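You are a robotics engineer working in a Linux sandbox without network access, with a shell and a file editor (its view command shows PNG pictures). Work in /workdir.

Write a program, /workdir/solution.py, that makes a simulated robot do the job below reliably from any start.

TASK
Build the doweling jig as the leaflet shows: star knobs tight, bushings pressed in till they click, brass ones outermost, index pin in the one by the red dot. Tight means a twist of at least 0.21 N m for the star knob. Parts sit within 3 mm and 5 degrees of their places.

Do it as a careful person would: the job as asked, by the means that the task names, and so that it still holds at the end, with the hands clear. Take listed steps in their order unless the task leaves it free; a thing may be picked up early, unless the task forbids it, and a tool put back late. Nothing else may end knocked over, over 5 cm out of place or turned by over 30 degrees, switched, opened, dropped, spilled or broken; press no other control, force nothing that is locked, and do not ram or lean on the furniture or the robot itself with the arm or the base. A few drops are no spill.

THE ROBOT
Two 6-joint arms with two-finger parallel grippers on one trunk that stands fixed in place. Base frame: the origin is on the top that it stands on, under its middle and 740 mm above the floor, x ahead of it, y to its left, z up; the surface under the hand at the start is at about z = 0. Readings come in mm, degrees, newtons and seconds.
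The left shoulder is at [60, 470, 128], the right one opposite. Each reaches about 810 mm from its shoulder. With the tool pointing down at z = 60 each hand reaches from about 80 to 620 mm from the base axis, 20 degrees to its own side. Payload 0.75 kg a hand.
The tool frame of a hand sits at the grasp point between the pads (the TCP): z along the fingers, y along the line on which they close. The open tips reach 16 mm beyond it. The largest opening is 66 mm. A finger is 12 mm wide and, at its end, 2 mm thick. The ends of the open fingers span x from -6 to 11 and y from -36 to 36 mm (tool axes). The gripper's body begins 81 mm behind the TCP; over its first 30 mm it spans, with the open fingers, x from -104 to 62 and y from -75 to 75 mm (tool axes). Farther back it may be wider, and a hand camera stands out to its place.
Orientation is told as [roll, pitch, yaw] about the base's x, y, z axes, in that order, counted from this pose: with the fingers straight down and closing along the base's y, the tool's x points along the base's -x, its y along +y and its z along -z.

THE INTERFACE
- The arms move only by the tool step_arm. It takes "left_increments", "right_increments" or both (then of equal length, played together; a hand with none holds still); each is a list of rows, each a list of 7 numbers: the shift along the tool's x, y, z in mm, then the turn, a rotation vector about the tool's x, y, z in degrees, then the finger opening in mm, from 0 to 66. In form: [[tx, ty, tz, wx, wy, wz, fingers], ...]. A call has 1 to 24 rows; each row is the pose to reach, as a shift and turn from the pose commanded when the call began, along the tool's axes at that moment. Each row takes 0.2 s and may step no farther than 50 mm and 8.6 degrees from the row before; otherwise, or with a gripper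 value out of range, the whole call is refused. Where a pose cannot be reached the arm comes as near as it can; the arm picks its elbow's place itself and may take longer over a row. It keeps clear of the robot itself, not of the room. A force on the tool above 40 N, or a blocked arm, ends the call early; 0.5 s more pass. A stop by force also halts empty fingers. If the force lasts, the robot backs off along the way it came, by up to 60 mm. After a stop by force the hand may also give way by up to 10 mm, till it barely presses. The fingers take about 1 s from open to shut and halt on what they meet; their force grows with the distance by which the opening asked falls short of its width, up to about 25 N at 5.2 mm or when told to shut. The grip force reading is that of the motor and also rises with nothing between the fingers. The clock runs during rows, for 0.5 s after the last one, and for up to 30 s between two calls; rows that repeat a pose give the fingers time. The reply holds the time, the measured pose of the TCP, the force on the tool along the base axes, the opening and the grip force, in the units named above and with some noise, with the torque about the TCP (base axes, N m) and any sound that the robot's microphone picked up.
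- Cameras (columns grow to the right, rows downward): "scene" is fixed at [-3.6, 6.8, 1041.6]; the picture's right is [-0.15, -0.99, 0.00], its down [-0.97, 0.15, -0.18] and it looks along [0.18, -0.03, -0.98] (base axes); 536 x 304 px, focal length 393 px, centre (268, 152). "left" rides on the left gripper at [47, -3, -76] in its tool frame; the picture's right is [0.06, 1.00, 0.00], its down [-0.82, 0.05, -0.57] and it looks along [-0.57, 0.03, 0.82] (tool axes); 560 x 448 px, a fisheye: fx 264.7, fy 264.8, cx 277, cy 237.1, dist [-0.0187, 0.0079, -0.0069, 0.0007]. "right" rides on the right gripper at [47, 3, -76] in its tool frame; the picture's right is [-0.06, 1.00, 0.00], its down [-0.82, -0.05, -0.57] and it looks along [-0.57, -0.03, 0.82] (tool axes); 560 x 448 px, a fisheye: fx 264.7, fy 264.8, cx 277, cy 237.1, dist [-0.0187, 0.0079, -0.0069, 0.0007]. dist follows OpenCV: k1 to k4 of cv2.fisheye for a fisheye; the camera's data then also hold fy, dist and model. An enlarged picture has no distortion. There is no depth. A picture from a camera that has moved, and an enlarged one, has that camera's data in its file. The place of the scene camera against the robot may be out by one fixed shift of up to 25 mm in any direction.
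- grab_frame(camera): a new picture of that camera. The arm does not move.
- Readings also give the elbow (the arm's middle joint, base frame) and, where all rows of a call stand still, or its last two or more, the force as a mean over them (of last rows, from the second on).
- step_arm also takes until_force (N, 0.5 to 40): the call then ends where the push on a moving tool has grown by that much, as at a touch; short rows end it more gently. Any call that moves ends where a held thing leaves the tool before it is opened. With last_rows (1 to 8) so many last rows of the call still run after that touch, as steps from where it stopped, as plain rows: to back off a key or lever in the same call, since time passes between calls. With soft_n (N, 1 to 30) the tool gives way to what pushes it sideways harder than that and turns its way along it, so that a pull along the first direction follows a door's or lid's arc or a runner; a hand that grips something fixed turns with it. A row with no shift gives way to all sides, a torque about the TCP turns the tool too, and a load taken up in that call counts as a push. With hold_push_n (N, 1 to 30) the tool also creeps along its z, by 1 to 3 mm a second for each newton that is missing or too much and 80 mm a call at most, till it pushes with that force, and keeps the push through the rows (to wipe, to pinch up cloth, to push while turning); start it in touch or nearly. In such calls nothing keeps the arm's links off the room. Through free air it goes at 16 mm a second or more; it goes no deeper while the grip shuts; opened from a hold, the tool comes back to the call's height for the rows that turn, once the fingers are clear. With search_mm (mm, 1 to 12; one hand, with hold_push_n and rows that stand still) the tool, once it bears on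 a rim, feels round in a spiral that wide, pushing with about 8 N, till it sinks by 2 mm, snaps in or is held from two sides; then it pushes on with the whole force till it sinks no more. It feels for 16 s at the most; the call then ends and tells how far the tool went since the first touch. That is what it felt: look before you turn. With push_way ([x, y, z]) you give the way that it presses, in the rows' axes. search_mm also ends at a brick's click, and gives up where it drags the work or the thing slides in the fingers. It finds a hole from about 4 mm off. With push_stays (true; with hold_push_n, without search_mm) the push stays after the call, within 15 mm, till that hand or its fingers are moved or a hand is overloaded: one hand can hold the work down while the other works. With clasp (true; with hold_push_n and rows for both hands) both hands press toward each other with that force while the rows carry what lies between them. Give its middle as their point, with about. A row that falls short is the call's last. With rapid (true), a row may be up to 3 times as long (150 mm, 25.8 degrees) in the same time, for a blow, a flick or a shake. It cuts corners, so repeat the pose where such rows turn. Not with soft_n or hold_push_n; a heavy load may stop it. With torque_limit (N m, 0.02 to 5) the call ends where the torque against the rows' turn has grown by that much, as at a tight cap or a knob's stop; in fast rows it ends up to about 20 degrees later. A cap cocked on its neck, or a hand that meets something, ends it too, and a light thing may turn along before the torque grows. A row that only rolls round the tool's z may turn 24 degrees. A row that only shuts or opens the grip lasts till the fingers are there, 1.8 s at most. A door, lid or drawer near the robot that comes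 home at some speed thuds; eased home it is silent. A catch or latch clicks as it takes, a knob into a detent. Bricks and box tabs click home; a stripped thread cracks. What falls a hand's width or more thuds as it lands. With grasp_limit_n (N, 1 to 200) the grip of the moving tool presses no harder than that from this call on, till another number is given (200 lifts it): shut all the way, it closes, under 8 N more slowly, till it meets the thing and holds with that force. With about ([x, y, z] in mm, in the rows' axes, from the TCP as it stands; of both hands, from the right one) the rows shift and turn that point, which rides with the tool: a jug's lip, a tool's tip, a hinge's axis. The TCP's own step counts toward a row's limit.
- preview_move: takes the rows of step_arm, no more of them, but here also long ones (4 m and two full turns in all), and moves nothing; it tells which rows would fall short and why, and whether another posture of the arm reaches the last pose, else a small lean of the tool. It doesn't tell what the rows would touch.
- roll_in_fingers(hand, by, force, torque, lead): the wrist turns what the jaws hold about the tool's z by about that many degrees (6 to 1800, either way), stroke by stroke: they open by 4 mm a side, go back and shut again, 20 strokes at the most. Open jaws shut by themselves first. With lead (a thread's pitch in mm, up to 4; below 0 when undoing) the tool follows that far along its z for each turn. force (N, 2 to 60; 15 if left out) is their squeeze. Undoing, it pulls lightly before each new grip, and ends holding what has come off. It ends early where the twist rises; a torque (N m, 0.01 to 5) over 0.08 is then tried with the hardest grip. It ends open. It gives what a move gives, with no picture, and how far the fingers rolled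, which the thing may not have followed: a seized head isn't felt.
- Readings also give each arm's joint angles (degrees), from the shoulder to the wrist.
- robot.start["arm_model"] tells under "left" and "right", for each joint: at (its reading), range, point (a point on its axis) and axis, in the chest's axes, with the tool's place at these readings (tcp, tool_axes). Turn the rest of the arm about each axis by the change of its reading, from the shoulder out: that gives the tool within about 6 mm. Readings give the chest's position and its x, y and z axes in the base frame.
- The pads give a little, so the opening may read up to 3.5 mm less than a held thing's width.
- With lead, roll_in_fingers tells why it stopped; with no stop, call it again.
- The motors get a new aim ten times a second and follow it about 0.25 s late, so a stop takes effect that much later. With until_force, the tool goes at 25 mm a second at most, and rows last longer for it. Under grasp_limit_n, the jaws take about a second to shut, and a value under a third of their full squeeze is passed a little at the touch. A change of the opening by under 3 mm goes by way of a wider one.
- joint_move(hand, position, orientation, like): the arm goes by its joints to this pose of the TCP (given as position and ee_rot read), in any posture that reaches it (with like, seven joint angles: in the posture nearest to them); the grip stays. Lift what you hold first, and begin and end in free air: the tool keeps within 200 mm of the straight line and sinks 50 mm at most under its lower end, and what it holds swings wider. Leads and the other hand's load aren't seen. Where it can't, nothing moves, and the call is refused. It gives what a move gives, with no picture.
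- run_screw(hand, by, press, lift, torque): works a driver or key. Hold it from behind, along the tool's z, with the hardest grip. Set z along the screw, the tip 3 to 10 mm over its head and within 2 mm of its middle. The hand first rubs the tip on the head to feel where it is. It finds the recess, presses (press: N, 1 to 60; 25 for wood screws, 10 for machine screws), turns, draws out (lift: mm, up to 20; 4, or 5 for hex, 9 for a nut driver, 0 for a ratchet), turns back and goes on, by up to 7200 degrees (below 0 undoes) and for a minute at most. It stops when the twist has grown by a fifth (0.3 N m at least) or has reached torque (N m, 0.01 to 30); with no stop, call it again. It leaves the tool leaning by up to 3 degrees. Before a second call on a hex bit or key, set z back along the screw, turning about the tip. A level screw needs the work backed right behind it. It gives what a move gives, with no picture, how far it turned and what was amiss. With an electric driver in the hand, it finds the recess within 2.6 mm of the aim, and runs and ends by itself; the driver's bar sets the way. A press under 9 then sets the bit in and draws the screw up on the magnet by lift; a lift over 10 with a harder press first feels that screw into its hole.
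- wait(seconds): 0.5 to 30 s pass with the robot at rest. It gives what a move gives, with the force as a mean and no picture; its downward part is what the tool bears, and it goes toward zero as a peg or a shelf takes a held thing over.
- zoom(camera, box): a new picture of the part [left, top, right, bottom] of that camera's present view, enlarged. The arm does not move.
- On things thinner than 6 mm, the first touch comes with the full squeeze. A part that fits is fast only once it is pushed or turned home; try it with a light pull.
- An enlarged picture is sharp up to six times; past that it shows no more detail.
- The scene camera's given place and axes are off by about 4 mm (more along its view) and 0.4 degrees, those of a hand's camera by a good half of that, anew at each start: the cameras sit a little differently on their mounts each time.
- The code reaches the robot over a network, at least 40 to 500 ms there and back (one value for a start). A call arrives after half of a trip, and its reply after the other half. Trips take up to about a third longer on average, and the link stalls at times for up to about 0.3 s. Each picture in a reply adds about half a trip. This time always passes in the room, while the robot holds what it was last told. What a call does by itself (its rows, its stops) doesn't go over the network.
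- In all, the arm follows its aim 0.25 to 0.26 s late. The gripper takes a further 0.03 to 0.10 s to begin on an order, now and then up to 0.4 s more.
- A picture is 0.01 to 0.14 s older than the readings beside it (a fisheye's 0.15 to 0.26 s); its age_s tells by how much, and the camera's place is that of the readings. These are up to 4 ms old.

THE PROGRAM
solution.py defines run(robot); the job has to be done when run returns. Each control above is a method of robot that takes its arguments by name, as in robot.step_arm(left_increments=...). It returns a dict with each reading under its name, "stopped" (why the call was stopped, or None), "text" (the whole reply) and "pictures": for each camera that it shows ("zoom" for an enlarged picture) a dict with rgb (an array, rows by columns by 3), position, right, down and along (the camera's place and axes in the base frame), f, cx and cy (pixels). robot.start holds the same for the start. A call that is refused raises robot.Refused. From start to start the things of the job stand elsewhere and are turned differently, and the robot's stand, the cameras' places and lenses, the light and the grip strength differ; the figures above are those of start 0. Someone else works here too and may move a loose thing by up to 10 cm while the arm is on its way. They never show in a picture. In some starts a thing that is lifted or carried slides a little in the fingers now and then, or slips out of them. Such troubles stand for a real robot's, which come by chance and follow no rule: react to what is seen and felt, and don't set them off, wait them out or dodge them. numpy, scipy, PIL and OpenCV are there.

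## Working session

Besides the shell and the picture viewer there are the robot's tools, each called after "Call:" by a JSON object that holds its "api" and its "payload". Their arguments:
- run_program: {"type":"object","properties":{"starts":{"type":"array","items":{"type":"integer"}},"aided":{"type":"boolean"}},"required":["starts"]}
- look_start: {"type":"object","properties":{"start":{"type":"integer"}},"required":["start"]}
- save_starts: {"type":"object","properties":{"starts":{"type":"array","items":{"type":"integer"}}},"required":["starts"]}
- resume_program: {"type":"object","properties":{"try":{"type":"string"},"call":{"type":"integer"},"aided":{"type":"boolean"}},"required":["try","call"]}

Start 0 reads:
t: 0.0
left_position: [288.5, 7.9, 218.6]
left_ee_rot: [0.9, 0.4, -0.3]
left_contact_force: [0.3, -2.8, 0.6]
left_moment: [0.1, -0.02, -0.01]
left_gripper_width: 65.9
left_grip_force: 0.0
left_joint angles: [63.7, 38.7, 0.0, 33.2, 0.0, 109.1, 63.4]
left_elbow: [163.9, 260.0, 325.0]
right_position: [364.5, -373.0, 258.0]
right_ee_rot: [-0.3, 0.7, 0.0]
right_contact_force: [-0.2, 0.9, 0.2]
right_moment: [-0.03, -0.04, -0.02]
right_gripper_width: 65.9
right_grip_force: 0.1
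right_joint angles: [17.7, -6.9, 0.0, 92.1, 0.0, 95.6, 17.6]
right_elbow: [82.0, -463.0, 432.8]
chest position: [0.1, 0.1, 128.0]
chest axes: [[1.0, 0.0, 0.0], [0.0, 1.0, 0.0], [0.0, 0.0, 1.0]]
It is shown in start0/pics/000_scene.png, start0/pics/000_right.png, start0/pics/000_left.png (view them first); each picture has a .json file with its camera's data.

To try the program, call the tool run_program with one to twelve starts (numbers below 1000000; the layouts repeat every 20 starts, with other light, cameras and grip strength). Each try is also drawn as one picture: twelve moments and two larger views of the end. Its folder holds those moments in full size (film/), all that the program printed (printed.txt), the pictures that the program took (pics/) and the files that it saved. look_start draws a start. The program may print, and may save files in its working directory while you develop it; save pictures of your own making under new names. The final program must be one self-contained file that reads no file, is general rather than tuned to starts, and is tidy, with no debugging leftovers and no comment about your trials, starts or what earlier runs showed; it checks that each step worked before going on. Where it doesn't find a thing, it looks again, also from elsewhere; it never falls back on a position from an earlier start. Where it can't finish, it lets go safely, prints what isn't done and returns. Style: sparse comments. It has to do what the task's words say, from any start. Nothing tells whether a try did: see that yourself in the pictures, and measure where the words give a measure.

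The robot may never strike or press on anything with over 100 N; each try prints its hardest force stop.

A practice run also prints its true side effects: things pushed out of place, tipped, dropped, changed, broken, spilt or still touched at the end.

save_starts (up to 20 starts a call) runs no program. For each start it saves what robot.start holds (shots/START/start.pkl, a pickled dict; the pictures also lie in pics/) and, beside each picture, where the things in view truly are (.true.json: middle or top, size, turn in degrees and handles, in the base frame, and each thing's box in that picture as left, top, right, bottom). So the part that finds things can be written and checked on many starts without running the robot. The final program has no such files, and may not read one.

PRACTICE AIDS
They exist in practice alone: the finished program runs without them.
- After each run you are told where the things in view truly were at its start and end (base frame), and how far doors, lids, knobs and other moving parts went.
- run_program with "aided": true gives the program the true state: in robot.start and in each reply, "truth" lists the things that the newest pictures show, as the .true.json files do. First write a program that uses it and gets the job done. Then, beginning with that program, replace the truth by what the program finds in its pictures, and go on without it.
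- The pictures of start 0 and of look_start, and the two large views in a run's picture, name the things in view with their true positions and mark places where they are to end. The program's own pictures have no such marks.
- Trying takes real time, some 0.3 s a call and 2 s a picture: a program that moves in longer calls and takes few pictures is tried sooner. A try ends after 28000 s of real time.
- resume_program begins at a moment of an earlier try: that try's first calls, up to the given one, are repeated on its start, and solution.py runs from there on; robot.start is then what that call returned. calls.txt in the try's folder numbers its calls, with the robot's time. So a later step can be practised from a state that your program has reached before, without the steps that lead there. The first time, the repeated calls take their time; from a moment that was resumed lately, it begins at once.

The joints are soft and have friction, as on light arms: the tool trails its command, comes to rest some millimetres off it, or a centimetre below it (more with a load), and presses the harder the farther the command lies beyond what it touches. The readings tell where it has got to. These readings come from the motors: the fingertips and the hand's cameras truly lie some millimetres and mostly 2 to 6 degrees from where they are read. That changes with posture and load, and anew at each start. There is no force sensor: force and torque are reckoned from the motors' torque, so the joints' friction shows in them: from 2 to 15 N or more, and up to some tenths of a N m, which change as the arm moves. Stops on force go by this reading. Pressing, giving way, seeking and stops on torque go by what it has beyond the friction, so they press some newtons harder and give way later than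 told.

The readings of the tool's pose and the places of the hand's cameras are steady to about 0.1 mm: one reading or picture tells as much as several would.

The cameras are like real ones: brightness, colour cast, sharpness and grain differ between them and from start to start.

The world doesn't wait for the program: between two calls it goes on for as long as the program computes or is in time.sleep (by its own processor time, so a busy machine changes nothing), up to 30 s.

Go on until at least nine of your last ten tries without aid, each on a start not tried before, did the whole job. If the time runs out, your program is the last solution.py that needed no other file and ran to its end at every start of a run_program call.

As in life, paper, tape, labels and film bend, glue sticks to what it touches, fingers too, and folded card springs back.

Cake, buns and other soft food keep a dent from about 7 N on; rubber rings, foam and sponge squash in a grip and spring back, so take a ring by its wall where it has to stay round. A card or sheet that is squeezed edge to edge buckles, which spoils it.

```bash
cd /workdir; ls -laR . | head -50; for f in start0/pics/*.json; do echo $f; cat $f; echo; done; nproc; python3 -V; pip list 2>/dev/null | head -50
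```

```text
.:
total 16
drwxr-xr-x  4 agent agent 4096 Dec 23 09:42 .
drwxr-xr-x 22 root  root  4096 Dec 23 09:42 ..
drwxr-xr-x  2 agent agent 4096 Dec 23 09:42 pics
drwxr-xr-x  3 agent agent 4096 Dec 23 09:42 start0

./pics:
total 8
drwxr-xr-x 2 agent agent 4096 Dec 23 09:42 .
drwxr-xr-x 4 agent agent 4096 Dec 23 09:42 ..

./start0:
total 12
drwxr-xr-x 3 agent agent 4096 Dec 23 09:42 .
drwxr-xr-x 4 agent agent 4096 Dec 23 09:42 ..
drwxr-xr-x 2 agent agent 4096 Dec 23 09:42 pics

./start0/pics:
total 884
drwxr-xr-x 2 agent agent   4096 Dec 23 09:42 .
drwxr-xr-x 3 agent agent   4096 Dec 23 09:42 ..
-rw-r--r-- 1 agent agent    269 Jan  1  1970 000_left.json
-rw-r--r-- 1 agent agent 328849 Jan  1  1970 000_left.png
-rw-r--r-- 1 agent agent    273 Jan  1  1970 000_right.json
-rw-r--r-- 1 agent agent 280167 Jan  1  1970 000_right.png
-rw-r--r-- 1 agent agent    191 Jan  1  1970 000_scene.json
-rw-r--r-- 1 agent agent 267824 Jan  1  1970 000_scene.png
start0/pics/000_left.json
{"position": [241.6, 3.6, 294.7], "right": [-0.0559, 0.9983, 0.0165], "down": [0.821, 0.0366, 0.5697], "along": [0.5681, 0.0454, -0.8217], "f": 264.7, "cx": 277.0, "cy": 237.1, "fy": 264.8, "dist": [-0.0187, 0.0079, -0.0069, 0.0007], "model": "fisheye", "age_s": 0.158}
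start0/pics/000_right.json
{"position": [318.6, -370.1, 334.1], "right": [0.0586, 0.9982, -0.0053], "down": [0.8237, -0.0453, 0.5651], "along": [0.564, -0.0376, -0.825], "f": 264.7, "cx": 277.0, "cy": 237.1, "fy": 264.8, "dist": [-0.0187, 0.0079, -0.0069, 0.0007], "model": "fisheye", "age_s": 0.213}
start0/pics/000_scene.json
{"position": [-3.6, 6.8, 1041.6], "right": [-0.1529, -0.9882, 0.0], "down": [-0.9715, 0.1503, -0.1832], "along": [0.181, -0.028, -0.9831], "f": 393.4, "cx": 268.0, "cy": 152.0, "age_s": 0.04}
2
Python 3.13.15
```

View /workdir/start0/pics/000_scene.png

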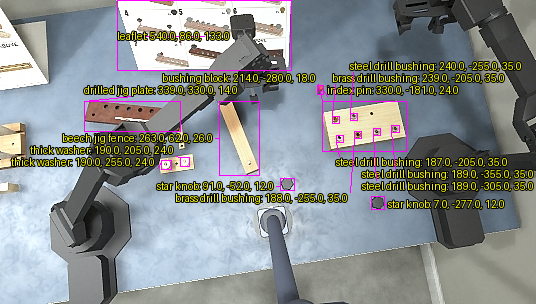

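View /workdir/start0/pics/000_left.png

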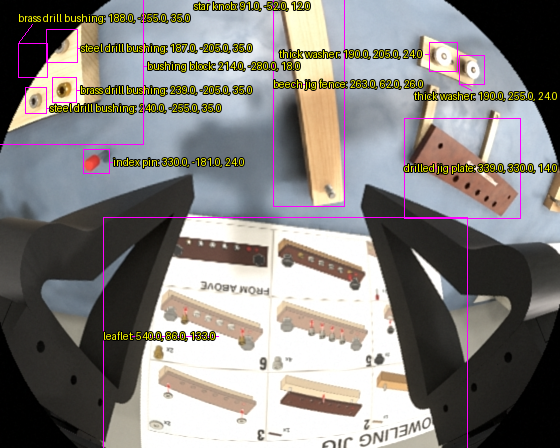

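View /workdir/start0/pics/000_right.png

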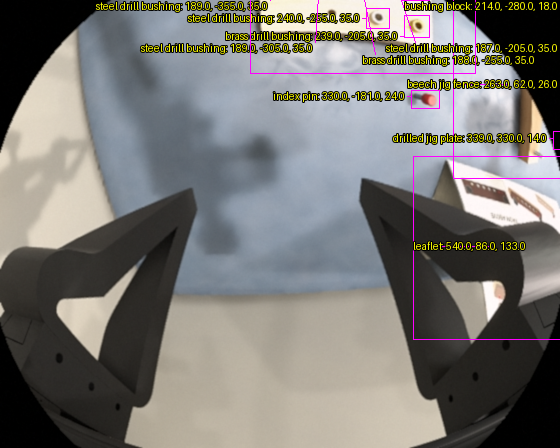

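Call:
{"api": "save_starts", "payload": {"starts": [0,1,2,3,4,5,6,7,8,9,10,11,12,13,14,15,16,17,18,19]}}

```text
shots/0: start.pkl, pics/000_scene.true.json, pics/000_right.true.json, pics/000_left.true.json
shots/1: start.pkl, pics/000_scene.true.json, pics/000_right.true.json, pics/000_left.true.json
shots/2: start.pkl, pics/000_scene.true.json, pics/000_right.true.json, pics/000_left.true.json
shots/3: start.pkl, pics/000_scene.true.json, pics/000_right.true.json, pics/000_left.true.json
shots/4: start.pkl, pics/000_scene.true.json, pics/000_right.true.json, pics/000_left.true.json
shots/5: start.pkl, pics/000_scene.true.json, pics/000_right.true.json, pics/000_left.true.json
shots/6: start.pkl, pics/000_scene.true.json, pics/000_right.true.json, pics/000_left.true.json
shots/7: start.pkl, pics/000_scene.true.json, pics/000_right.true.json, pics/000_left.true.json
shots/8: start.pkl, pics/000_scene.true.json, pics/000_right.true.json, pics/000_left.true.json
shots/9: start.pkl, pics/000_scene.true.json, pics/000_right.true.json, pics/000_left.true.json
shots/10: start.pkl, pics/000_scene.true.json, pics/000_right.true.json, pics/000_left.true.json
shots/11: start.pkl, pics/000_scene.true.json, pics/000_right.true.json, pics/000_left.true.json
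shots/12: start.pkl, pics/000_scene.true.json, pics/000_right.true.json, pics/000_left.true.json
shots/13: start.pkl, pics/000_scene.true.json, pics/000_right.true.json, pics/000_left.true.json
shots/14: start.pkl, pics/000_scene.true.json, pics/000_right.true.json, pics/000_left.true.json
shots/15: start.pkl, pics/000_scene.true.json, pics/000_right.true.json, pics/000_left.true.json
shots/16: start.pkl, pics/000_scene.true.json, pics/000_right.true.json, pics/000_left.true.json
shots/17: start.pkl, pics/000_scene.true.json, pics/000_right.true.json, pics/000_left.true.json
shots/18: start.pkl, pics/000_scene.true.json, pics/000_right.true.json, pics/000_left.true.json
shots/19: start.pkl, pics/000_scene.true.json, pics/000_right.true.json, pics/000_left.true.json
```

```bash
cd /workdir; ls -R shots/0; cat shots/0/pics/000_scene.true.json; echo; python3 -c "
import pickle
s=pickle.load(open('shots/0/start.pkl','rb'))
for k,v in s.items():
    if k=='pictures':
        for c,p in v.items(): print(c,{a:(b if a!='rgb' else b.shape) for a,b in p.items()})
    else: print(k,':',v)
import cv2,scipy,numpy,PIL
print(cv2.__version__,scipy.__version__,numpy.__version__,PIL.__version__)
"
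```

```text
shots/0:
pics
start.pkl

shots/0/pics:
000_left.json
000_left.png
000_left.true.json
000_right.json
000_right.png
000_right.true.json
000_scene.json
000_scene.png
000_scene.true.json
{"time_s": 0.0, "things": [{"name": "beech jig fence", "centre": [263.0, 62.0, 26.0], "size": [260.0, 36.0, 52.0], "yaw": -167.0, "tilt": 0, "foot_top_z": [0.0, 53.0], "box": [219, 101, 259, 175]}, {"name": "drilled jig plate", "centre": [339.0, 330.0, 14.0], "size": [260.0, 58.0, 12.0], "yaw": 75.0, "tilt": 7, "foot_top_z": [0.0, 27.0], "box": [84, 101, 180, 131]}, {"name": "index pin", "centre": [330.0, -181.0, 24.0], "size": [15.0, 15.0, 47.0], "yaw": 144.0, "tilt": 0, "foot_top_z": [0.0, 47.0], "box": [317, 85, 323, 94]}, {"name": "thick washer", "centre": [190.0, 255.0, 24.0], "size": [24.0, 24.0, 4.0], "yaw": -90.0, "tilt": 0, "foot_top_z": [22.0, 26.0], "box": [161, 160, 171, 169]}, {"name": "thick washer", "centre": [190.0, 205.0, 24.0], "size": [24.0, 24.0, 4.0], "yaw": -90.0, "tilt": 0, "foot_top_z": [22.0, 26.0], "box": [180, 157, 189, 166]}, {"name": "brass drill bushing", "centre": [239.0, -205.0, 35.0], "size": [17.0, 17.0, 21.0], "yaw": -89.0, "tilt": 0, "foot_top_z": [24.0, 45.0], "box": [332, 116, 339, 123]}, {"name": "steel drill bushing", "centre": [187.0, -205.0, 35.0], "size": [17.0, 17.0, 21.0], "yaw": -89.0, "tilt": 0, "foot_top_z": [24.0, 45.0], "box": [336, 135, 343, 142]}, {"name": "steel drill bushing", "centre": [189.0, -355.0, 35.0], "size": [17.0, 17.0, 21.0], "yaw": -89.0, "tilt": 0, "foot_top_z": [24.0, 45.0], "box": [391, 125, 399, 132]}, {"name": "steel drill bushing", "centre": [240.0, -255.0, 35.0], "size": [17.0, 17.0, 21.0], "yaw": -89.0, "tilt": 0, "foot_top_z": [24.0, 45.0], "box": [350, 113, 357, 120]}, {"name": "steel drill bushing", "centre":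 [189.0, -305.0, 35.0], "size": [17.0, 17.0, 21.0], "yaw": -89.0, "tilt": 0, "foot_top_z": [24.0, 45.0], "box": [373, 128, 380, 135]}, {"name": "brass drill bushing", "centre": [188.0, -255.0, 35.0], "size": [17.0, 17.0, 21.0], "yaw": -89.0, "tilt": 0, "foot_top_z": [24.0, 45.0], "box": [354, 131, 361, 138]}, {"name": "star knob", "centre": [91.0, -52.0, 12.0], "size": [30.0, 34.0, 24.0], "yaw": 47.0, "tilt": 0, "foot_top_z": [0.0, 24.0], "box": [280, 178, 294, 190]}, {"name": "star knob", "centre": [7.0, -277.0, 12.0], "size": [30.0, 34.0, 24.0], "yaw": -88.0, "tilt": 0, "foot_top_z": [0.0, 24.0], "box": [371, 196, 384, 209]}, {"name": "leaflet", "centre": [540.0, 86.0, 133.0], "size": [420.0, 193.0, 265.0], "yaw": -98.0, "tilt": 0, "foot_top_z": [0.0, 265.0], "box": [117, 0, 291, 70]}, {"name": "bushing block", "centre": [214.0, -280.0, 18.0], "size": [200.0, 100.0, 36.0], "yaw": -89.0, "tilt": 0, "foot_top_z": [0.0, 36.0], "box": [322, 101, 406, 151]}]}
stopped : None
text : t: 0.0
left_position: [288.5, 7.9, 218.6]
left_ee_rot: [0.9, 0.4, -0.3]
left_contact_force: [0.3, -2.8, 0.6]
left_moment: [0.1, -0.02, -0.01]
left_gripper_width: 65.9
left_grip_force: 0.0
left_joint angles: [63.7, 38.7, 0.0, 33.2, 0.0, 109.1, 63.4]
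left_elbow: [163.9, 260.0, 325.0]
right_position: [364.5, -373.0, 258.0]
right_ee_rot: [-0.3, 0.7, 0.0]
right_contact_force: [-0.2, 0.9, 0.2]
right_moment: [-0.03, -0.04, -0.02]
right_gripper_width: 65.9
right_grip_force: 0.1
right_joint angles: [17.7, -6.9, 0.0, 92.1, 0.0, 95.6, 17.6]
right_elbow: [82.0, -463.0, 432.8]
chest position: [0.1, 0.1, 128.0]
chest axes: [[1.0, 0.0, 0.0], [0.0, 1.0, 0.0], [0.0, 0.0, 1.0]]
t : 0.0
left_position : [288.5, 7.9, 218.6]
left_ee_rot : [0.9, 0.4, -0.3]
left_contact_force : [0.3, -2.8, 0.6]
left_moment : [0.1, -0.02, -0.01]
left_gripper_width : 65.9
left_grip_force : 0.0
left_joint angles : [63.7, 38.7, 0.0, 33.2, 0.0, 109.1, 63.4]
left_elbow : [163.9, 260.0, 325.0]
right_position : [364.5, -373.0, 258.0]
right_ee_rot : [-0.3, 0.7, 0.0]
right_contact_force : [-0.2, 0.9, 0.2]
right_moment : [-0.03, -0.04, -0.02]
right_gripper_width : 65.9
right_grip_force : 0.1
right_joint angles : [17.7, -6.9, 0.0, 92.1, 0.0, 95.6, 17.6]
right_elbow : [82.0, -463.0, 432.8]
chest position : [0.1, 0.1, 128.0]
chest axes : [[1.0, 0.0, 0.0], [0.0, 1.0, 0.0], [0.0, 0.0, 1.0]]
scene {'position': array([  -3.6,    6.8, 1041.6]), 'right': array([-0.1529, -0.9882,  0.    ]), 'down': array([-0.9715,  0.1503, -0.1832]), 'along': array([ 0.181 , -0.028 , -0.9831]), 'f': 393.4, 'cx': 268.0, 'cy': 152.0, 'age_s': 0.04, 'rgb': (304, 536, 3)}
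right {'position': array([ 318.6, -370.1,  334.1]), 'right': array([ 0.0586,  0.9982, -0.0053]), 'down': array([ 0.8237, -0.0453,  0.5651]), 'along': array([ 0.564 , -0.0376, -0.825 ]), 'f': 264.7, 'cx': 277.0, 'cy': 237.1, 'fy': 264.8, 'dist': array([-0.0187,  0.0079, -0.0069,  0.0007]), 'model': 'fisheye', 'age_s': 0.213, 'rgb': (448, 560, 3)}
left {'position': array([241.6,   3.6, 294.7]), 'right': array([-0.0559,  0.9983,  0.0165]), 'down': array([0.821 , 0.0366, 0.5697]), 'along': array([ 0.5681,  0.0454, -0.8217]), 'f': 264.7, 'cx': 277.0, 'cy': 237.1, 'fy': 264.8, 'dist': array([-0.0187,  0.0079, -0.0069,  0.0007]), 'model': 'fisheye', 'age_s': 0.158, 'rgb': (448, 560, 3)}
arm_model : {'left': {'at': [63.69, 38.66, 0.0, 33.22, 0.03, 109.14, 63.39], 'range': [[-175.0, 175.0], [-104.0, 70.0], [0.0, 0.0], [2.0, 178.0], [-175.0, 175.0], [-105.0, 126.0], [-175.0, 175.0]], 'point': [[60.0, 470.0, -48.0], [60.0, 470.0, 0.0], [60.0, 470.0, 0.0], [163.7, 260.3, 197.1], [247.9, 89.9, 259.3], [290.1, 4.8, 290.4], [289.2, 6.4, 185.7]], 'axis': [[0.0, 0.0, -1.0], [0.8964, 0.4433, 0.0], [0.0, 0.0, 0.0], [0.8964, 0.4433, 0.0], [-0.4213, 0.8519, -0.311], [0.8965, 0.4431, -0.0005], [0.0083, -0.0158, 0.9998]], 'slides': [False, False, False, False, False, False, False], 'tcp': [288.5, 7.9, 90.7], 'tool_axes': [[-1.0, 0.0044, 0.0076], [0.0046, 0.9999, 0.0158], [-0.0075, 0.0158, -0.9998]]}, 'right': {'at': [17.68, -6.86, 0.0, 92.13, -0.03, 95.55, 17.6], 'range': [[-175.0, 175.0], [-104.0, 70.0], [0.0, 0.0], [2.0, 178.0], [-175.0, 175.0], [-105.0, 126.0], [-175.0, 175.0]], 'point': [[60.0, -470.0, -48.0], [60.0, -470.0, 0.0], [60.0, -470.0, 0.0], [82.2, -462.9, 305.0], [272.1, -402.4, 321.5], [367.0, -372.1, 329.8], [365.6, -372.6, 225.0]], 'axis': [[0.0, 0.0, 1.0], [-0.3037, 0.9528,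 0.0], [0.0, 0.0, 0.0], [-0.3037, 0.9528, 0.0], [0.9495, 0.3027, 0.0825], [-0.3037, 0.9528, -0.0004], [-0.0135, -0.0048, -0.9999]], 'slides': [False, False, False, False, False, False, False], 'tcp': [364.4, -373.1, 130.0], 'tool_axes': [[-0.9999, -0.0006, 0.0127], [-0.0006, 1.0, -0.0048], [-0.0127, -0.0048, -0.9999]]}}
4.12.0 1.16.1 2.3.5 12.3.0
```

```bash
cd /workdir; mkdir -p view; cat > mosaic.py <<'E'
import pickle,numpy as np,cv2
ims=[]
for i in range(20):
    s=pickle.load(open(f'shots/{i}/start.pkl','rb'))
    im=s['pictures']['scene']['rgb'].copy()
    im=cv2.copyMakeBorder(im,0,max(0,304-im.shape[0]),0,max(0,536-im.shape[1]),0)
    cv2.putText(im,str(i),(5,20),0,0.7,(255,0,0),2)
    ims.append(im[:304,:536]); print(i,s['pictures']['scene']['rgb'].shape, s['pictures']['scene']['position'],s['pictures']['scene']['along'],s['pictures']['scene']['f'],s['left_position'],s['left_ee_rot'],s['right_position'],s['right_ee_rot'], s['pictures']['left']['f'], s['chest position'])
for k in range(2):
    m=np.vstack([np.hstack(ims[k*12+r*3:k*12+r*3+3]+[np.zeros_like(ims[0])]*(3-len(ims[k*12+r*3:k*12+r*3+3]))) for r in range(4 if k==0 else 3)])
    cv2.imwrite(f'view/m{k}.png',m[:,:,::-1])
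E
python3 mosaic.py
python3 - <<'E'
import json
for i in range(20):
    T={}
    for c in ['scene']:
        d=json.load(open(f'/workdir/shots/{i}/pics/000_{c}.true.json'))
        print(i)
        for t in d['things']: print('   ',t['name'],t['centre'],t['size'],t['yaw'],t['tilt'],t['foot_top_z']) if i<3 else None
E
```

```text
0 (304, 536, 3) [  -3.6    6.8 1041.6] [ 0.181  -0.028  -0.9831] 393.4 [288.5, 7.9, 218.6] [0.9, 0.4, -0.3] [364.5, -373.0, 258.0] [-0.3, 0.7, 0.0] 264.7 [0.1, 0.1, 128.0]
1 (304, 536, 3) [-208.8 -415.   872.2] [ 0.4346  0.4001 -0.8069] 417.6 [348.6, 55.9, 219.0] [0.8, 0.6, -0.3] [345.7, -233.6, 220.7] [-0.5, 0.7, 0.2] 264.7 [0.0, 0.1, 127.8]
2 (304, 536, 3) [ 29.4 226.7 945.9] [ 0.1778 -0.2244 -0.9581] 290.5 [345.0, 72.3, 218.9] [0.8, 0.6, -0.2] [335.7, -247.9, 268.6] [-0.4, 0.7, 0.2] 264.7 [-0.0, 0.1, 128.1]
3 (304, 536, 3) [  29.8 -149.6 1053.1] [ 0.19    0.0471 -0.9807] 390.2 [288.2, -5.5, 219.0] [0.9, 0.4, -0.2] [364.0, -455.4, 279.2] [-0.2, 0.8, 0.0] 264.7 [-0.1, 0.0, 128.0]
4 (304, 536, 3) [-154.9  241.9 1001.9] [ 0.3175 -0.0963 -0.9433] 391.6 [395.5, 469.7, 203.0] [0.2, 0.8, 0.0] [286.2, -304.8, 346.7] [-0.4, 0.6, 0.2] 264.7 [-0.0, 0.0, 128.1]
5 (304, 536, 3) [-167.5  -40.2 1002.3] [ 0.3281  0.1081 -0.9384] 398.8 [351.0, 35.1, 218.5] [0.9, 0.5, -0.3] [290.3, -201.5, 307.8] [-0.4, 0.5, 0.3] 264.7 [0.0, 0.0, 127.9]
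6 (304, 536, 3) [-162.3 -182.4 1063.6] [ 0.3716  0.1002 -0.923 ] 411.0 [395.3, 470.9, 203.3] [-0.1, 0.8, 0.1] [281.0, -413.6, 320.9] [-0.3, 0.6, 0.0] 264.7 [-0.1, -0.0, 128.0]
7 (304, 536, 3) [-234.2 -366.1  921.2] [ 0.4471  0.2487 -0.8592] 417.6 [288.3, 10.9, 218.5] [0.8, 0.4, -0.3] [388.4, -408.2, 259.9] [-0.2, 0.7, 0.0] 264.7 [0.1, 0.0, 127.9]
8 (304, 536, 3) [  -1.2   48.1 1110.3] [ 0.2403 -0.0477 -0.9695] 417.6 [395.5, 471.1, 203.5] [-0.1, 0.7, 0.0] [367.6, -404.2, 309.1] [-0.2, 0.7, 0.1] 264.7 [0.0, -0.2, 127.9]
9 (304, 536, 3) [ -29.7 -142.1 1018.3] [ 0.2369  0.2104 -0.9485] 382.0 [346.4, 62.6, 218.5] [0.8, 0.6, -0.3] [314.6, -275.9, 314.4] [-0.6, 0.6, 0.2] 264.7 [-0.0, 0.1, 128.0]
10 (304, 536, 3) [ -57.5  -34.4 1059.1] [ 0.2294  0.0674 -0.971 ] 416.1 [337.2, 101.6, 260.6] [0.9, 0.6, -0.3] [316.6, -155.9, 220.0] [-0.7, 0.5, 0.3] 264.7 [-0.1, 0.1, 128.1]
11 (304, 536, 3) [-117.5  312.4 1307.9] [ 0.2478 -0.2263 -0.942 ] 417.6 [314.1, 161.1, 247.8] [0.8, 0.6, -0.3] [315.6, -157.5, 275.9] [-0.6, 0.6, 0.4] 264.7 [0.1, 0.0, 128.1]
12 (304, 536, 3) [  44.7   54.9 1020.2] [ 0.2335  0.009  -0.9723] 409.8 [285.8, 38.1, 258.0] [0.9, 0.5, -0.2] [285.3, -207.5, 280.7] [-0.5, 0.6, 0.3] 264.7 [-0.1, 0.0, 128.0]
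13 (304, 536, 3) [-233.1 -410.6  859. ] [ 0.4641  0.4826 -0.7428] 341.4 [396.8, 469.4, 290.5] [0.1, 0.8, 0.1] [306.9, -283.3, 296.3] [-0.3, 0.7, 0.2] 264.7 [-0.1, 0.1, 127.8]
14 (304, 536, 3) [   4.4  168.2 1070.1] [ 0.223  -0.121  -0.9673] 388.9 [320.2, 149.2, 248.2] [0.7, 0.5, -0.1] [312.6, -164.2, 276.8] [-0.6, 0.6, 0.4] 264.7 [0.0, -0.1, 128.0]
15 (304, 536, 3) [-268.  -455.9  710.9] [ 0.5144  0.5386 -0.6673] 385.9 [395.3, 469.5, 203.1] [0.1, 0.9, 0.0] [278.8, -311.7, 323.0] [-0.4, 0.5, 0.1] 264.7 [-0.1, 0.2, 128.0]
16 (304, 536, 3) [-80.7 165.2 959.9] [ 0.2611 -0.1137 -0.9586] 334.2 [322.7, 142.0, 220.0] [0.7, 0.6, -0.2] [318.4, -151.5, 220.1] [-0.7, 0.5, 0.3] 264.7 [0.0, 0.0, 128.0]
17 (304, 536, 3) [-132.4  -87.2 1039.7] [ 0.3707  0.0917 -0.9242] 378.0 [396.7, 471.1, 288.0] [0.0, 0.8, 0.0] [336.8, -361.5, 293.4] [-0.4, 0.7, 0.2] 264.7 [0.0, -0.1, 128.1]
18 (304, 536, 3) [-546.4  570.   340.6] [ 0.7491 -0.6309 -0.2017] 417.6 [288.2, 4.5, 218.3] [1.0, 0.5, -0.2] [317.1, -396.0, 314.7] [-0.3, 0.6, 0.1] 264.7 [-0.0, 0.2, 128.2]
19 (304, 536, 3) [-407.6  525.3  526. ] [ 0.6781 -0.6016 -0.4222] 417.6 [347.1, 59.3, 218.9] [0.9, 0.6, -0.3] [364.2, -202.8, 220.1] [-0.6, 0.7, 0.3] 264.7 [-0.1, 0.2, 127.9]
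0
    beech jig fence [263.0, 62.0, 26.0] [260.0, 36.0, 52.0] -167.0 0 [0.0, 53.0]
    drilled jig plate [339.0, 330.0, 14.0] [260.0, 58.0, 12.0] 75.0 7 [0.0, 27.0]
    index pin [330.0, -181.0, 24.0] [15.0, 15.0, 47.0] 144.0 0 [0.0, 47.0]
    thick washer [190.0, 255.0, 24.0] [24.0, 24.0, 4.0] -90.0 0 [22.0, 26.0]
    thick washer [190.0, 205.0, 24.0] [24.0, 24.0, 4.0] -90.0 0 [22.0, 26.0]
    brass drill bushing [239.0, -205.0, 35.0] [17.0, 17.0, 21.0] -89.0 0 [24.0, 45.0]
    steel drill bushing [187.0, -205.0, 35.0] [17.0, 17.0, 21.0] -89.0 0 [24.0, 45.0]
    steel drill bushing [189.0, -355.0, 35.0] [17.0, 17.0, 21.0] -89.0 0 [24.0, 45.0]
    steel drill bushing [240.0, -255.0, 35.0] [17.0, 17.0, 21.0] -89.0 0 [24.0, 45.0]
    steel drill bushing [189.0, -305.0, 35.0] [17.0, 17.0, 21.0] -89.0 0 [24.0, 45.0]
    brass drill bushing [188.0, -255.0, 35.0] [17.0, 17.0, 21.0] -89.0 0 [24.0, 45.0]
    star knob [91.0, -52.0, 12.0] [30.0, 34.0, 24.0] 47.0 0 [0.0, 24.0]
    star knob [7.0, -277.0, 12.0] [30.0, 34.0, 24.0] -88.0 0 [0.0, 24.0]
    leaflet [540.0, 86.0, 133.0] [420.0, 193.0, 265.0] -98.0 0 [0.0, 265.0]
    bushing block [214.0, -280.0, 18.0] [200.0, 100.0, 36.0] -89.0 0 [0.0, 36.0]
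1
    beech jig fence [224.0, 8.0, 26.0] [260.0, 36.0, 52.0] -134.0 0 [0.0, 53.0]
    drilled jig plate [246.0, 460.0, 13.0] [260.0, 58.0, 12.0] -87.0 3 [0.0, 25.0]
    index pin [348.0, -311.0, 29.0] [15.0, 15.0, 47.0] -109.0 0 [5.0, 52.0]
    thick washer [140.0, 305.0, 24.0] [24.0, 24.0, 4.0] -90.0 0 [22.0, 26.0]
    thick washer [140.0, 255.0, 24.0] [24.0, 24.0, 4.0] -90.0 0 [22.0, 26.0]
    brass drill bushing [381.0, -217.0, 35.0] [17.0, 17.0, 21.0] -109.0 0 [24.0, 45.0]
    steel drill bushing [332.0, -200.0, 35.0] [17.0, 17.0, 21.0] -109.0 0 [24.0, 45.0]
    steel drill bushing [282.0, -341.0, 35.0] [17.0, 17.0, 21.0] -109.0 0 [24.0, 45.0]
    steel drill bushing [365.0, -264.0, 35.0] [17.0, 17.0, 21.0] -109.0 0 [24.0, 45.0]
    steel drill bushing [299.0, -294.0, 35.0] [17.0, 17.0, 21.0] -109.0 0 [24.0, 45.0]
    brass drill bushing [315.0, -247.0, 35.0] [17.0, 17.0, 21.0] -109.0 0 [24.0, 45.0]
    star knob [194.0, -163.0, 12.0] [30.0, 34.0, 24.0] -126.0 0 [0.0, 24.0]
    star knob [57.0, -155.0, 12.0] [30.0, 34.0, 24.0] -31.0 0 [0.0, 24.0]
    leaflet [488.0, 96.0, 133.0] [420.0, 193.0, 265.0] -97.0 0 [0.0, 265.0]
    bushing block [332.0, -279.0, 18.0] [200.0, 100.0, 36.0] -109.0 0 [0.0, 36.0]
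2
    beech jig fence [272.0, 52.0, 26.0] [260.0, 36.0, 52.0] -89.0 0 [0.0, 53.0]
    drilled jig plate [365.0, 222.0, 14.0] [260.0, 58.0, 12.0] -100.0 3 [0.0, 28.0]
    index pin [434.0, -247.0, 24.0] [15.0, 15.0, 47.0] 72.0 0 [0.0, 47.0]
    thick washer [240.0, 305.0, 24.0] [24.0, 24.0, 4.0] -90.0 0 [22.0, 26.0]
    thick washer [240.0, 255.0, 24.0] [24.0, 24.0, 4.0] -90.0 0 [22.0, 26.0]
    brass drill bushing [302.0, -167.0, 35.0] [17.0, 17.0, 21.0] -88.0 0 [24.0, 45.0]
    steel drill bushing [250.0, -169.0, 35.0] [17.0, 17.0, 21.0] -88.0 0 [24.0, 45.0]
    steel drill bushing [256.0, -319.0, 35.0] [17.0, 17.0, 21.0] -88.0 0 [24.0, 45.0]
    steel drill bushing [304.0, -217.0, 35.0] [17.0, 17.0, 21.0] -88.0 0 [24.0, 45.0]
    steel drill bushing [254.0, -269.0, 35.0] [17.0, 17.0, 21.0] -88.0 0 [24.0, 45.0]
    brass drill bushing [252.0, -219.0, 35.0] [17.0, 17.0, 21.0] -88.0 0 [24.0, 45.0]
    star knob [190.0, -95.0, 12.0] [30.0, 34.0, 24.0] -148.0 0 [0.0, 24.0]
    star knob [50.0, -180.0, 12.0] [30.0, 34.0, 24.0] -82.0 0 [0.0, 24.0]
    leaflet [560.0, 102.0, 133.0] [420.0, 193.0, 265.0] -88.0 0 [0.0, 265.0]
    bushing block [279.0, -243.0, 18.0] [200.0, 100.0, 36.0] -88.0 0 [0.0, 36.0]
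3
4
5
6
7
8
9
10
11
12
13
14
15
16
17
18
19
```

View /workdir/view/m0.png

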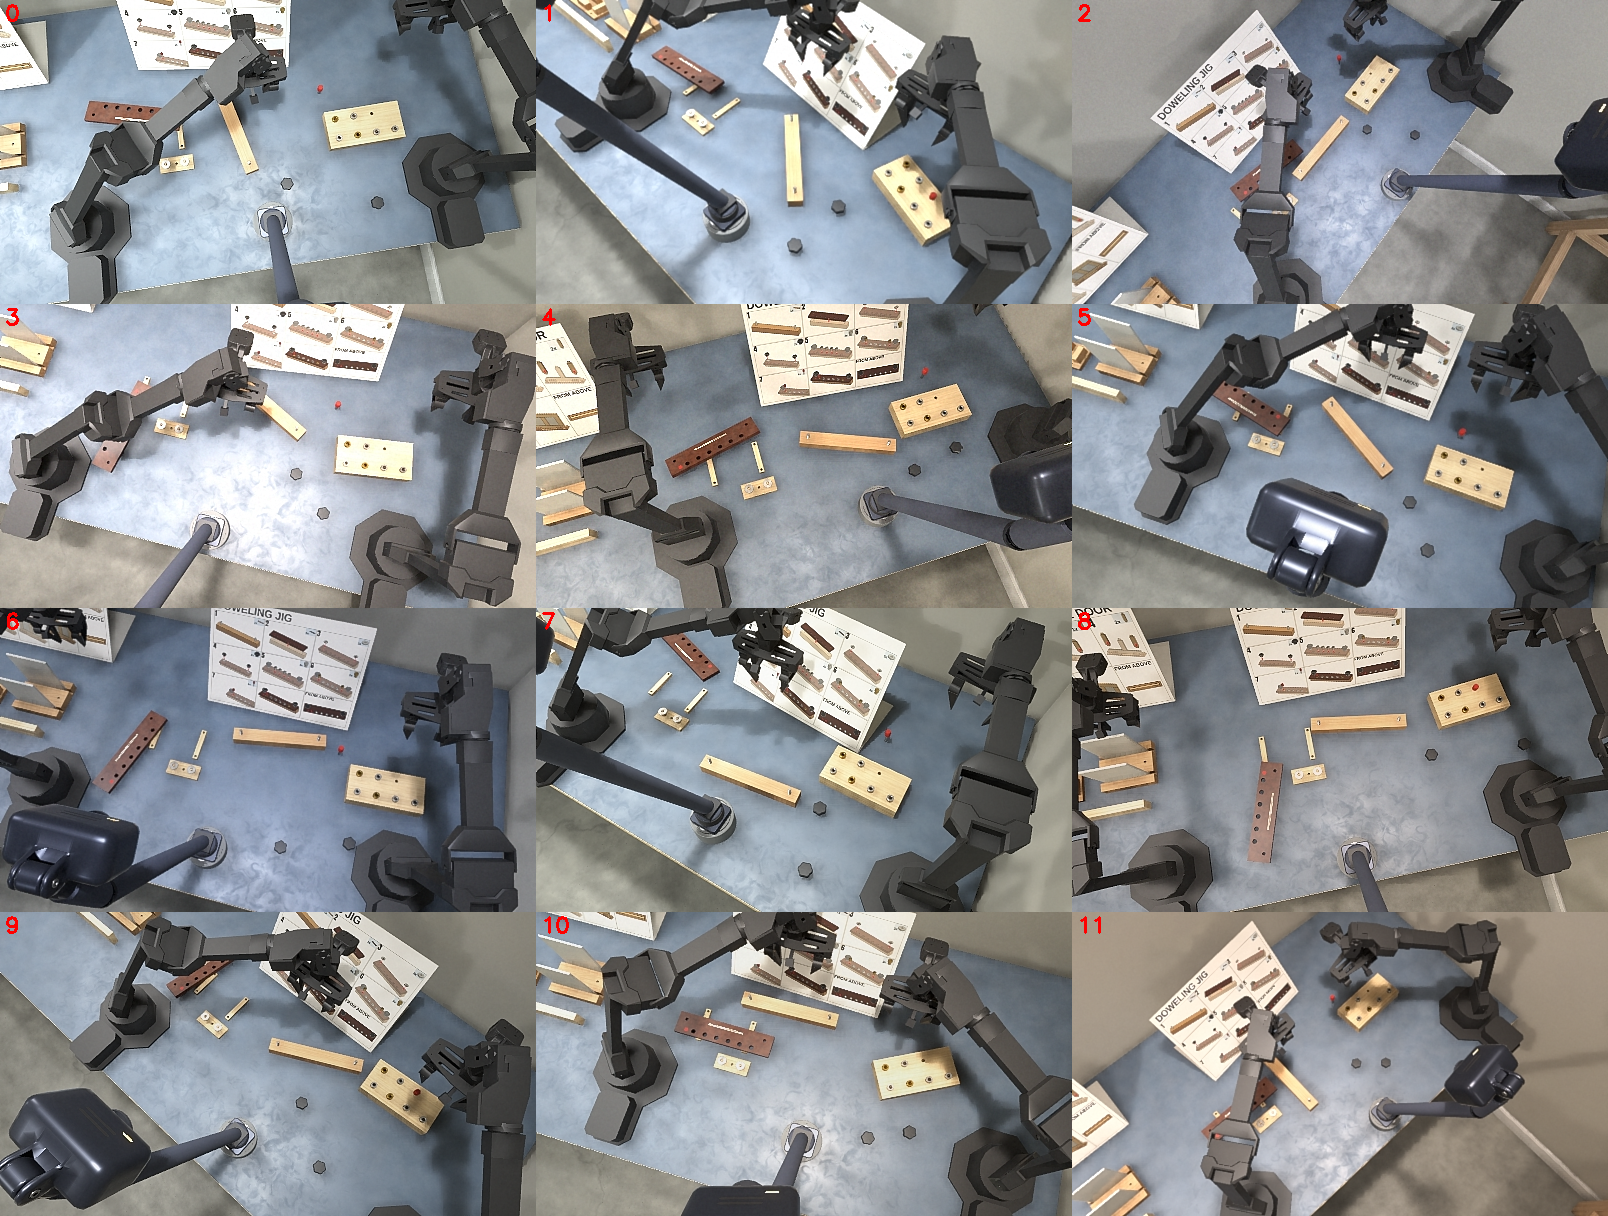

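View /workdir/view/m1.png

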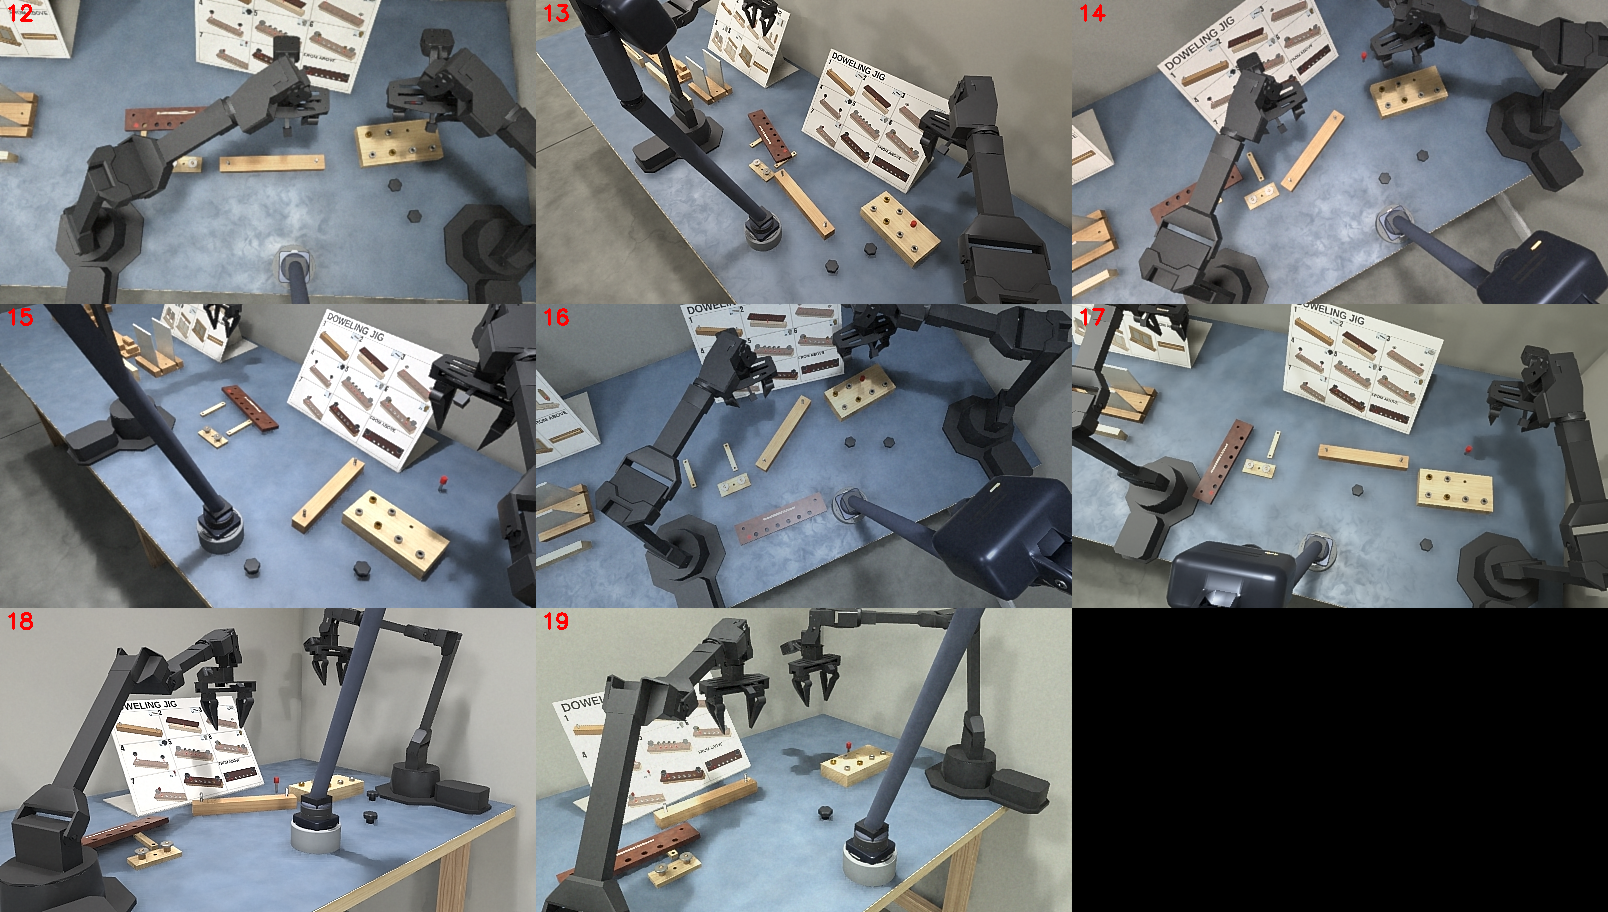

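```bash
cd /workdir; python3 - <<'E'
import json
for i in range(20):
    T={}
    for c in ['scene','left','right']:
        d=json.load(open(f'/workdir/shots/{i}/pics/000_{c}.true.json'))
        for t in d['things']: T[(t['name'],tuple(t['centre']))]=t
    def g(n): return ' '.join('(%d,%d,%d|%d,%d)'%(*t['centre'],t['yaw'],t['tilt']) for k,t in T.items() if k[0]==n)
    print(i,'F',g('beech jig fence'),'P',g('drilled jig plate'),'pin',g('index pin'),'W',g('thick washer'),'K',g('star knob'),'B',g('bushing block'),'L',g('leaflet'), set(k[0] for k in T)-{'beech jig fence','drilled jig plate','index pin','thick washer','star knob','bushing block','leaflet','brass drill bushing','steel drill bushing'})
E
cat > solution.py <<'E'
import numpy as np
def run(robot):
    s=robot.start
    print([m for m in dir(robot) if not m.startswith('_')])
    print(s.get('truth'))
    r=robot.joint_move(hand='left',position=[300,400,250],orientation=[0,0,0])
    print(r['text'])
    robot.grab_frame(camera='scene')
    for box in ([140,0,300,90],[150,10,230,70],[220,10,300,70],[60,80,220,190],[300,70,420,160],[200,90,300,200]):
        r=robot.zoom(camera='scene',box=box)
        print({k:(v if k!='rgb' else v.shape) for k,v in r['pictures']['zoom'].items()})
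    r=robot.joint_move(hand='left',position=[330,86,230],orientation=[0,-40,0])
    print(r['text'])
    robot.grab_frame(camera='left')
    for box in ([100,50,460,400],[150,100,300,220],[270,100,420,220],[150,200,300,320],[270,200,420,320]):
        r=robot.zoom(camera='left',box=box)
        print({k:(v if k!='rgb' else v.shape) for k,v in r['pictures']['zoom'].items()})
E
```

```text
0 F (263,62,26|-167,0) P (339,330,14|75,7) pin (330,-181,24|144,0) W (190,255,24|-90,0) (190,205,24|-90,0) K (91,-52,12|47,0) (7,-277,12|-88,0) B (214,-280,18|-89,0) L (540,86,133|-98,0) set()
1 F (224,8,26|-134,0) P (246,460,13|-87,3) pin (348,-311,29|-109,0) W (140,305,24|-90,0) (140,255,24|-90,0) K (194,-163,12|-126,0) (57,-155,12|-31,0) B (332,-279,18|-109,0) L (488,96,133|-97,0) set()
2 F (272,52,26|-89,0) P (365,222,14|-100,3) pin (434,-247,24|72,0) W (240,305,24|-90,0) (240,255,24|-90,0) K (190,-95,12|-148,0) (50,-180,12|-82,0) B (279,-243,18|-88,0) L (560,102,133|-88,0) set()
3 F (365,-60,26|-118,0) P (215,305,13|168,3) pin (408,-249,24|-15,0) W (240,205,24|-90,0) (240,155,24|-90,0) K (197,-183,12|-149,0) (113,-275,12|84,0) B (288,-374,18|-83,0) L (584,-129,133|-83,0) set()
4 F (191,17,26|-112,0) P (287,370,13|-77,15) pin (328,-264,24|-19,0) W (140,305,24|-90,0) (140,255,24|-90,0) K (65,-129,12|-166,0) (92,-262,12|-144,0) B (214,-235,18|-89,0) L  {'small primed panel'}
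5 F (231,58,26|-124,0) P (230,376,16|75,0) pin (321,-201,24|-150,0) W (140,305,24|-90,0) (140,255,24|-90,0) K (104,-121,12|19,0) (3,-192,12|54,0) B (213,-245,18|-93,0) L (457,87,133|-95,0) set()
6 F (344,-104,26|-80,0) P (206,289,12|-18,5) pin (347,-276,24|69,0) W (190,155,24|-90,0) (190,105,24|-90,0) K (48,-179,12|96,0) (101,-346,12|28,0) B  L (568,670,133|-90,0) {'small primed panel'}
7 F (132,-13,26|-84,0) P (416,400,6|70,0) pin (415,-256,24|-116,0) W (190,305,24|-90,0) (190,255,24|-90,0) K (150,-199,12|-127,0) (5,-241,12|137,0) B (270,-260,18|-90,0) L (458,-9,133|-96,0) set()
8 F (351,-80,26|81,0) P (164,208,11|163,2) pin (381,-414,29|-84,0) W (240,105,24|-90,0) (240,55,24|-90,0) K (225,-254,12|-7,0) (204,-509,12|-55,0) B  L (618,620,133|-90,0) {'small primed panel'}
9 F (309,-6,26|117,0) P (311,420,12|-11,11) pin (398,-273,29|-86,0) W (190,305,24|-90,0) (190,255,24|-90,0) K (181,-64,12|-101,0) (84,-204,12|21,0) B (371,-250,18|-86,0) L (518,97,133|-89,0) set()
10 F (323,127,26|-89,0) P (211,274,16|-90,0) pin (414,-318,24|146,0) W (140,255,24|-90,0) (140,205,24|-90,0) K (54,-155,12|-175,0) (96,-251,12|-13,0) B (245,-230,18|-63,0) L (475,102,133|-92,0) set()
11 F (298,149,26|-179,0) P (319,326,16|-89,0) pin (410,-148,24|26,0) W (240,305,24|-90,0) (240,255,24|-90,0) K (185,-51,12|-146,0) (122,-124,12|168,0) B (321,-234,18|-87,0) L (583,135,133|-80,0) set()
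12 F (246,57,26|-87,0) P (357,307,16|-86,0) pin (407,-295,24|108,0) W (240,305,24|-90,0) (240,255,24|-90,0) K (202,-248,12|129,0) (127,-293,12|125,0) B (309,-259,18|-81,0) L (578,45,133|-101,0) set()
13 F (145,-3,26|-98,0) P (254,283,16|73,0) pin (301,-276,29|-98,0) W (140,205,24|-90,0) (140,155,24|-90,0) K (64,-197,12|-82,0) (172,-236,12|-6,0) B (278,-248,18|-98,0) L  {'small primed panel'}
14 F (285,96,26|117,0) P (329,435,14|92,3) pin (465,-167,24|69,0) W (240,305,24|-90,0) (240,255,24|-90,0) K (120,-40,12|91,0) (125,-166,12|11,0) B (307,-228,18|-100,0) L (562,117,133|-77,0) set()
15 F (261,-92,26|-174,0) P (358,317,11|-102,11) pin (473,-265,24|172,0) W (190,305,24|-90,0) (190,255,24|-90,0) K (-8,-112,12|-62,0) (148,-269,12|-78,0) B (270,-260,18|-90,0) L  {'small primed panel'}
16 F (278,85,26|126,0) P (47,191,6|-92,0) pin (338,-204,29|-82,0) W (190,305,24|-90,0) (190,255,24|-90,0) K (172,-85,12|114,0) (124,-192,12|22,0) B (309,-183,18|-82,0) L (523,20,133|-99,0) set()
17 F (292,-57,26|95,0) P (189,336,14|-10,3) pin (380,-347,24|-96,0) W (190,255,24|-90,0) (190,205,24|-90,0) K (190,-63,12|-126,0) (86,-274,12|118,0) B (251,-327,18|-83,0) L  {'small primed panel'}
18 F (259,-19,26|-117,0) P (274,311,15|-73,8) pin (322,-179,24|81,0) W (140,305,24|-90,0) (140,255,24|-90,0) K (4,-187,12|-19,0) (106,-336,12|-82,0) B (212,-272,18|-90,0) L (489,9,133|-85,0) set()
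19 F (410,108,26|-90,0) P (324,325,16|-90,0) pin (381,-352,24|-96,0) W (240,305,24|-90,0) (240,255,24|-90,0) K (184,-64,12|-102,0) B (300,-306,18|-90,0) L (589,129,133|-82,0) set()
```

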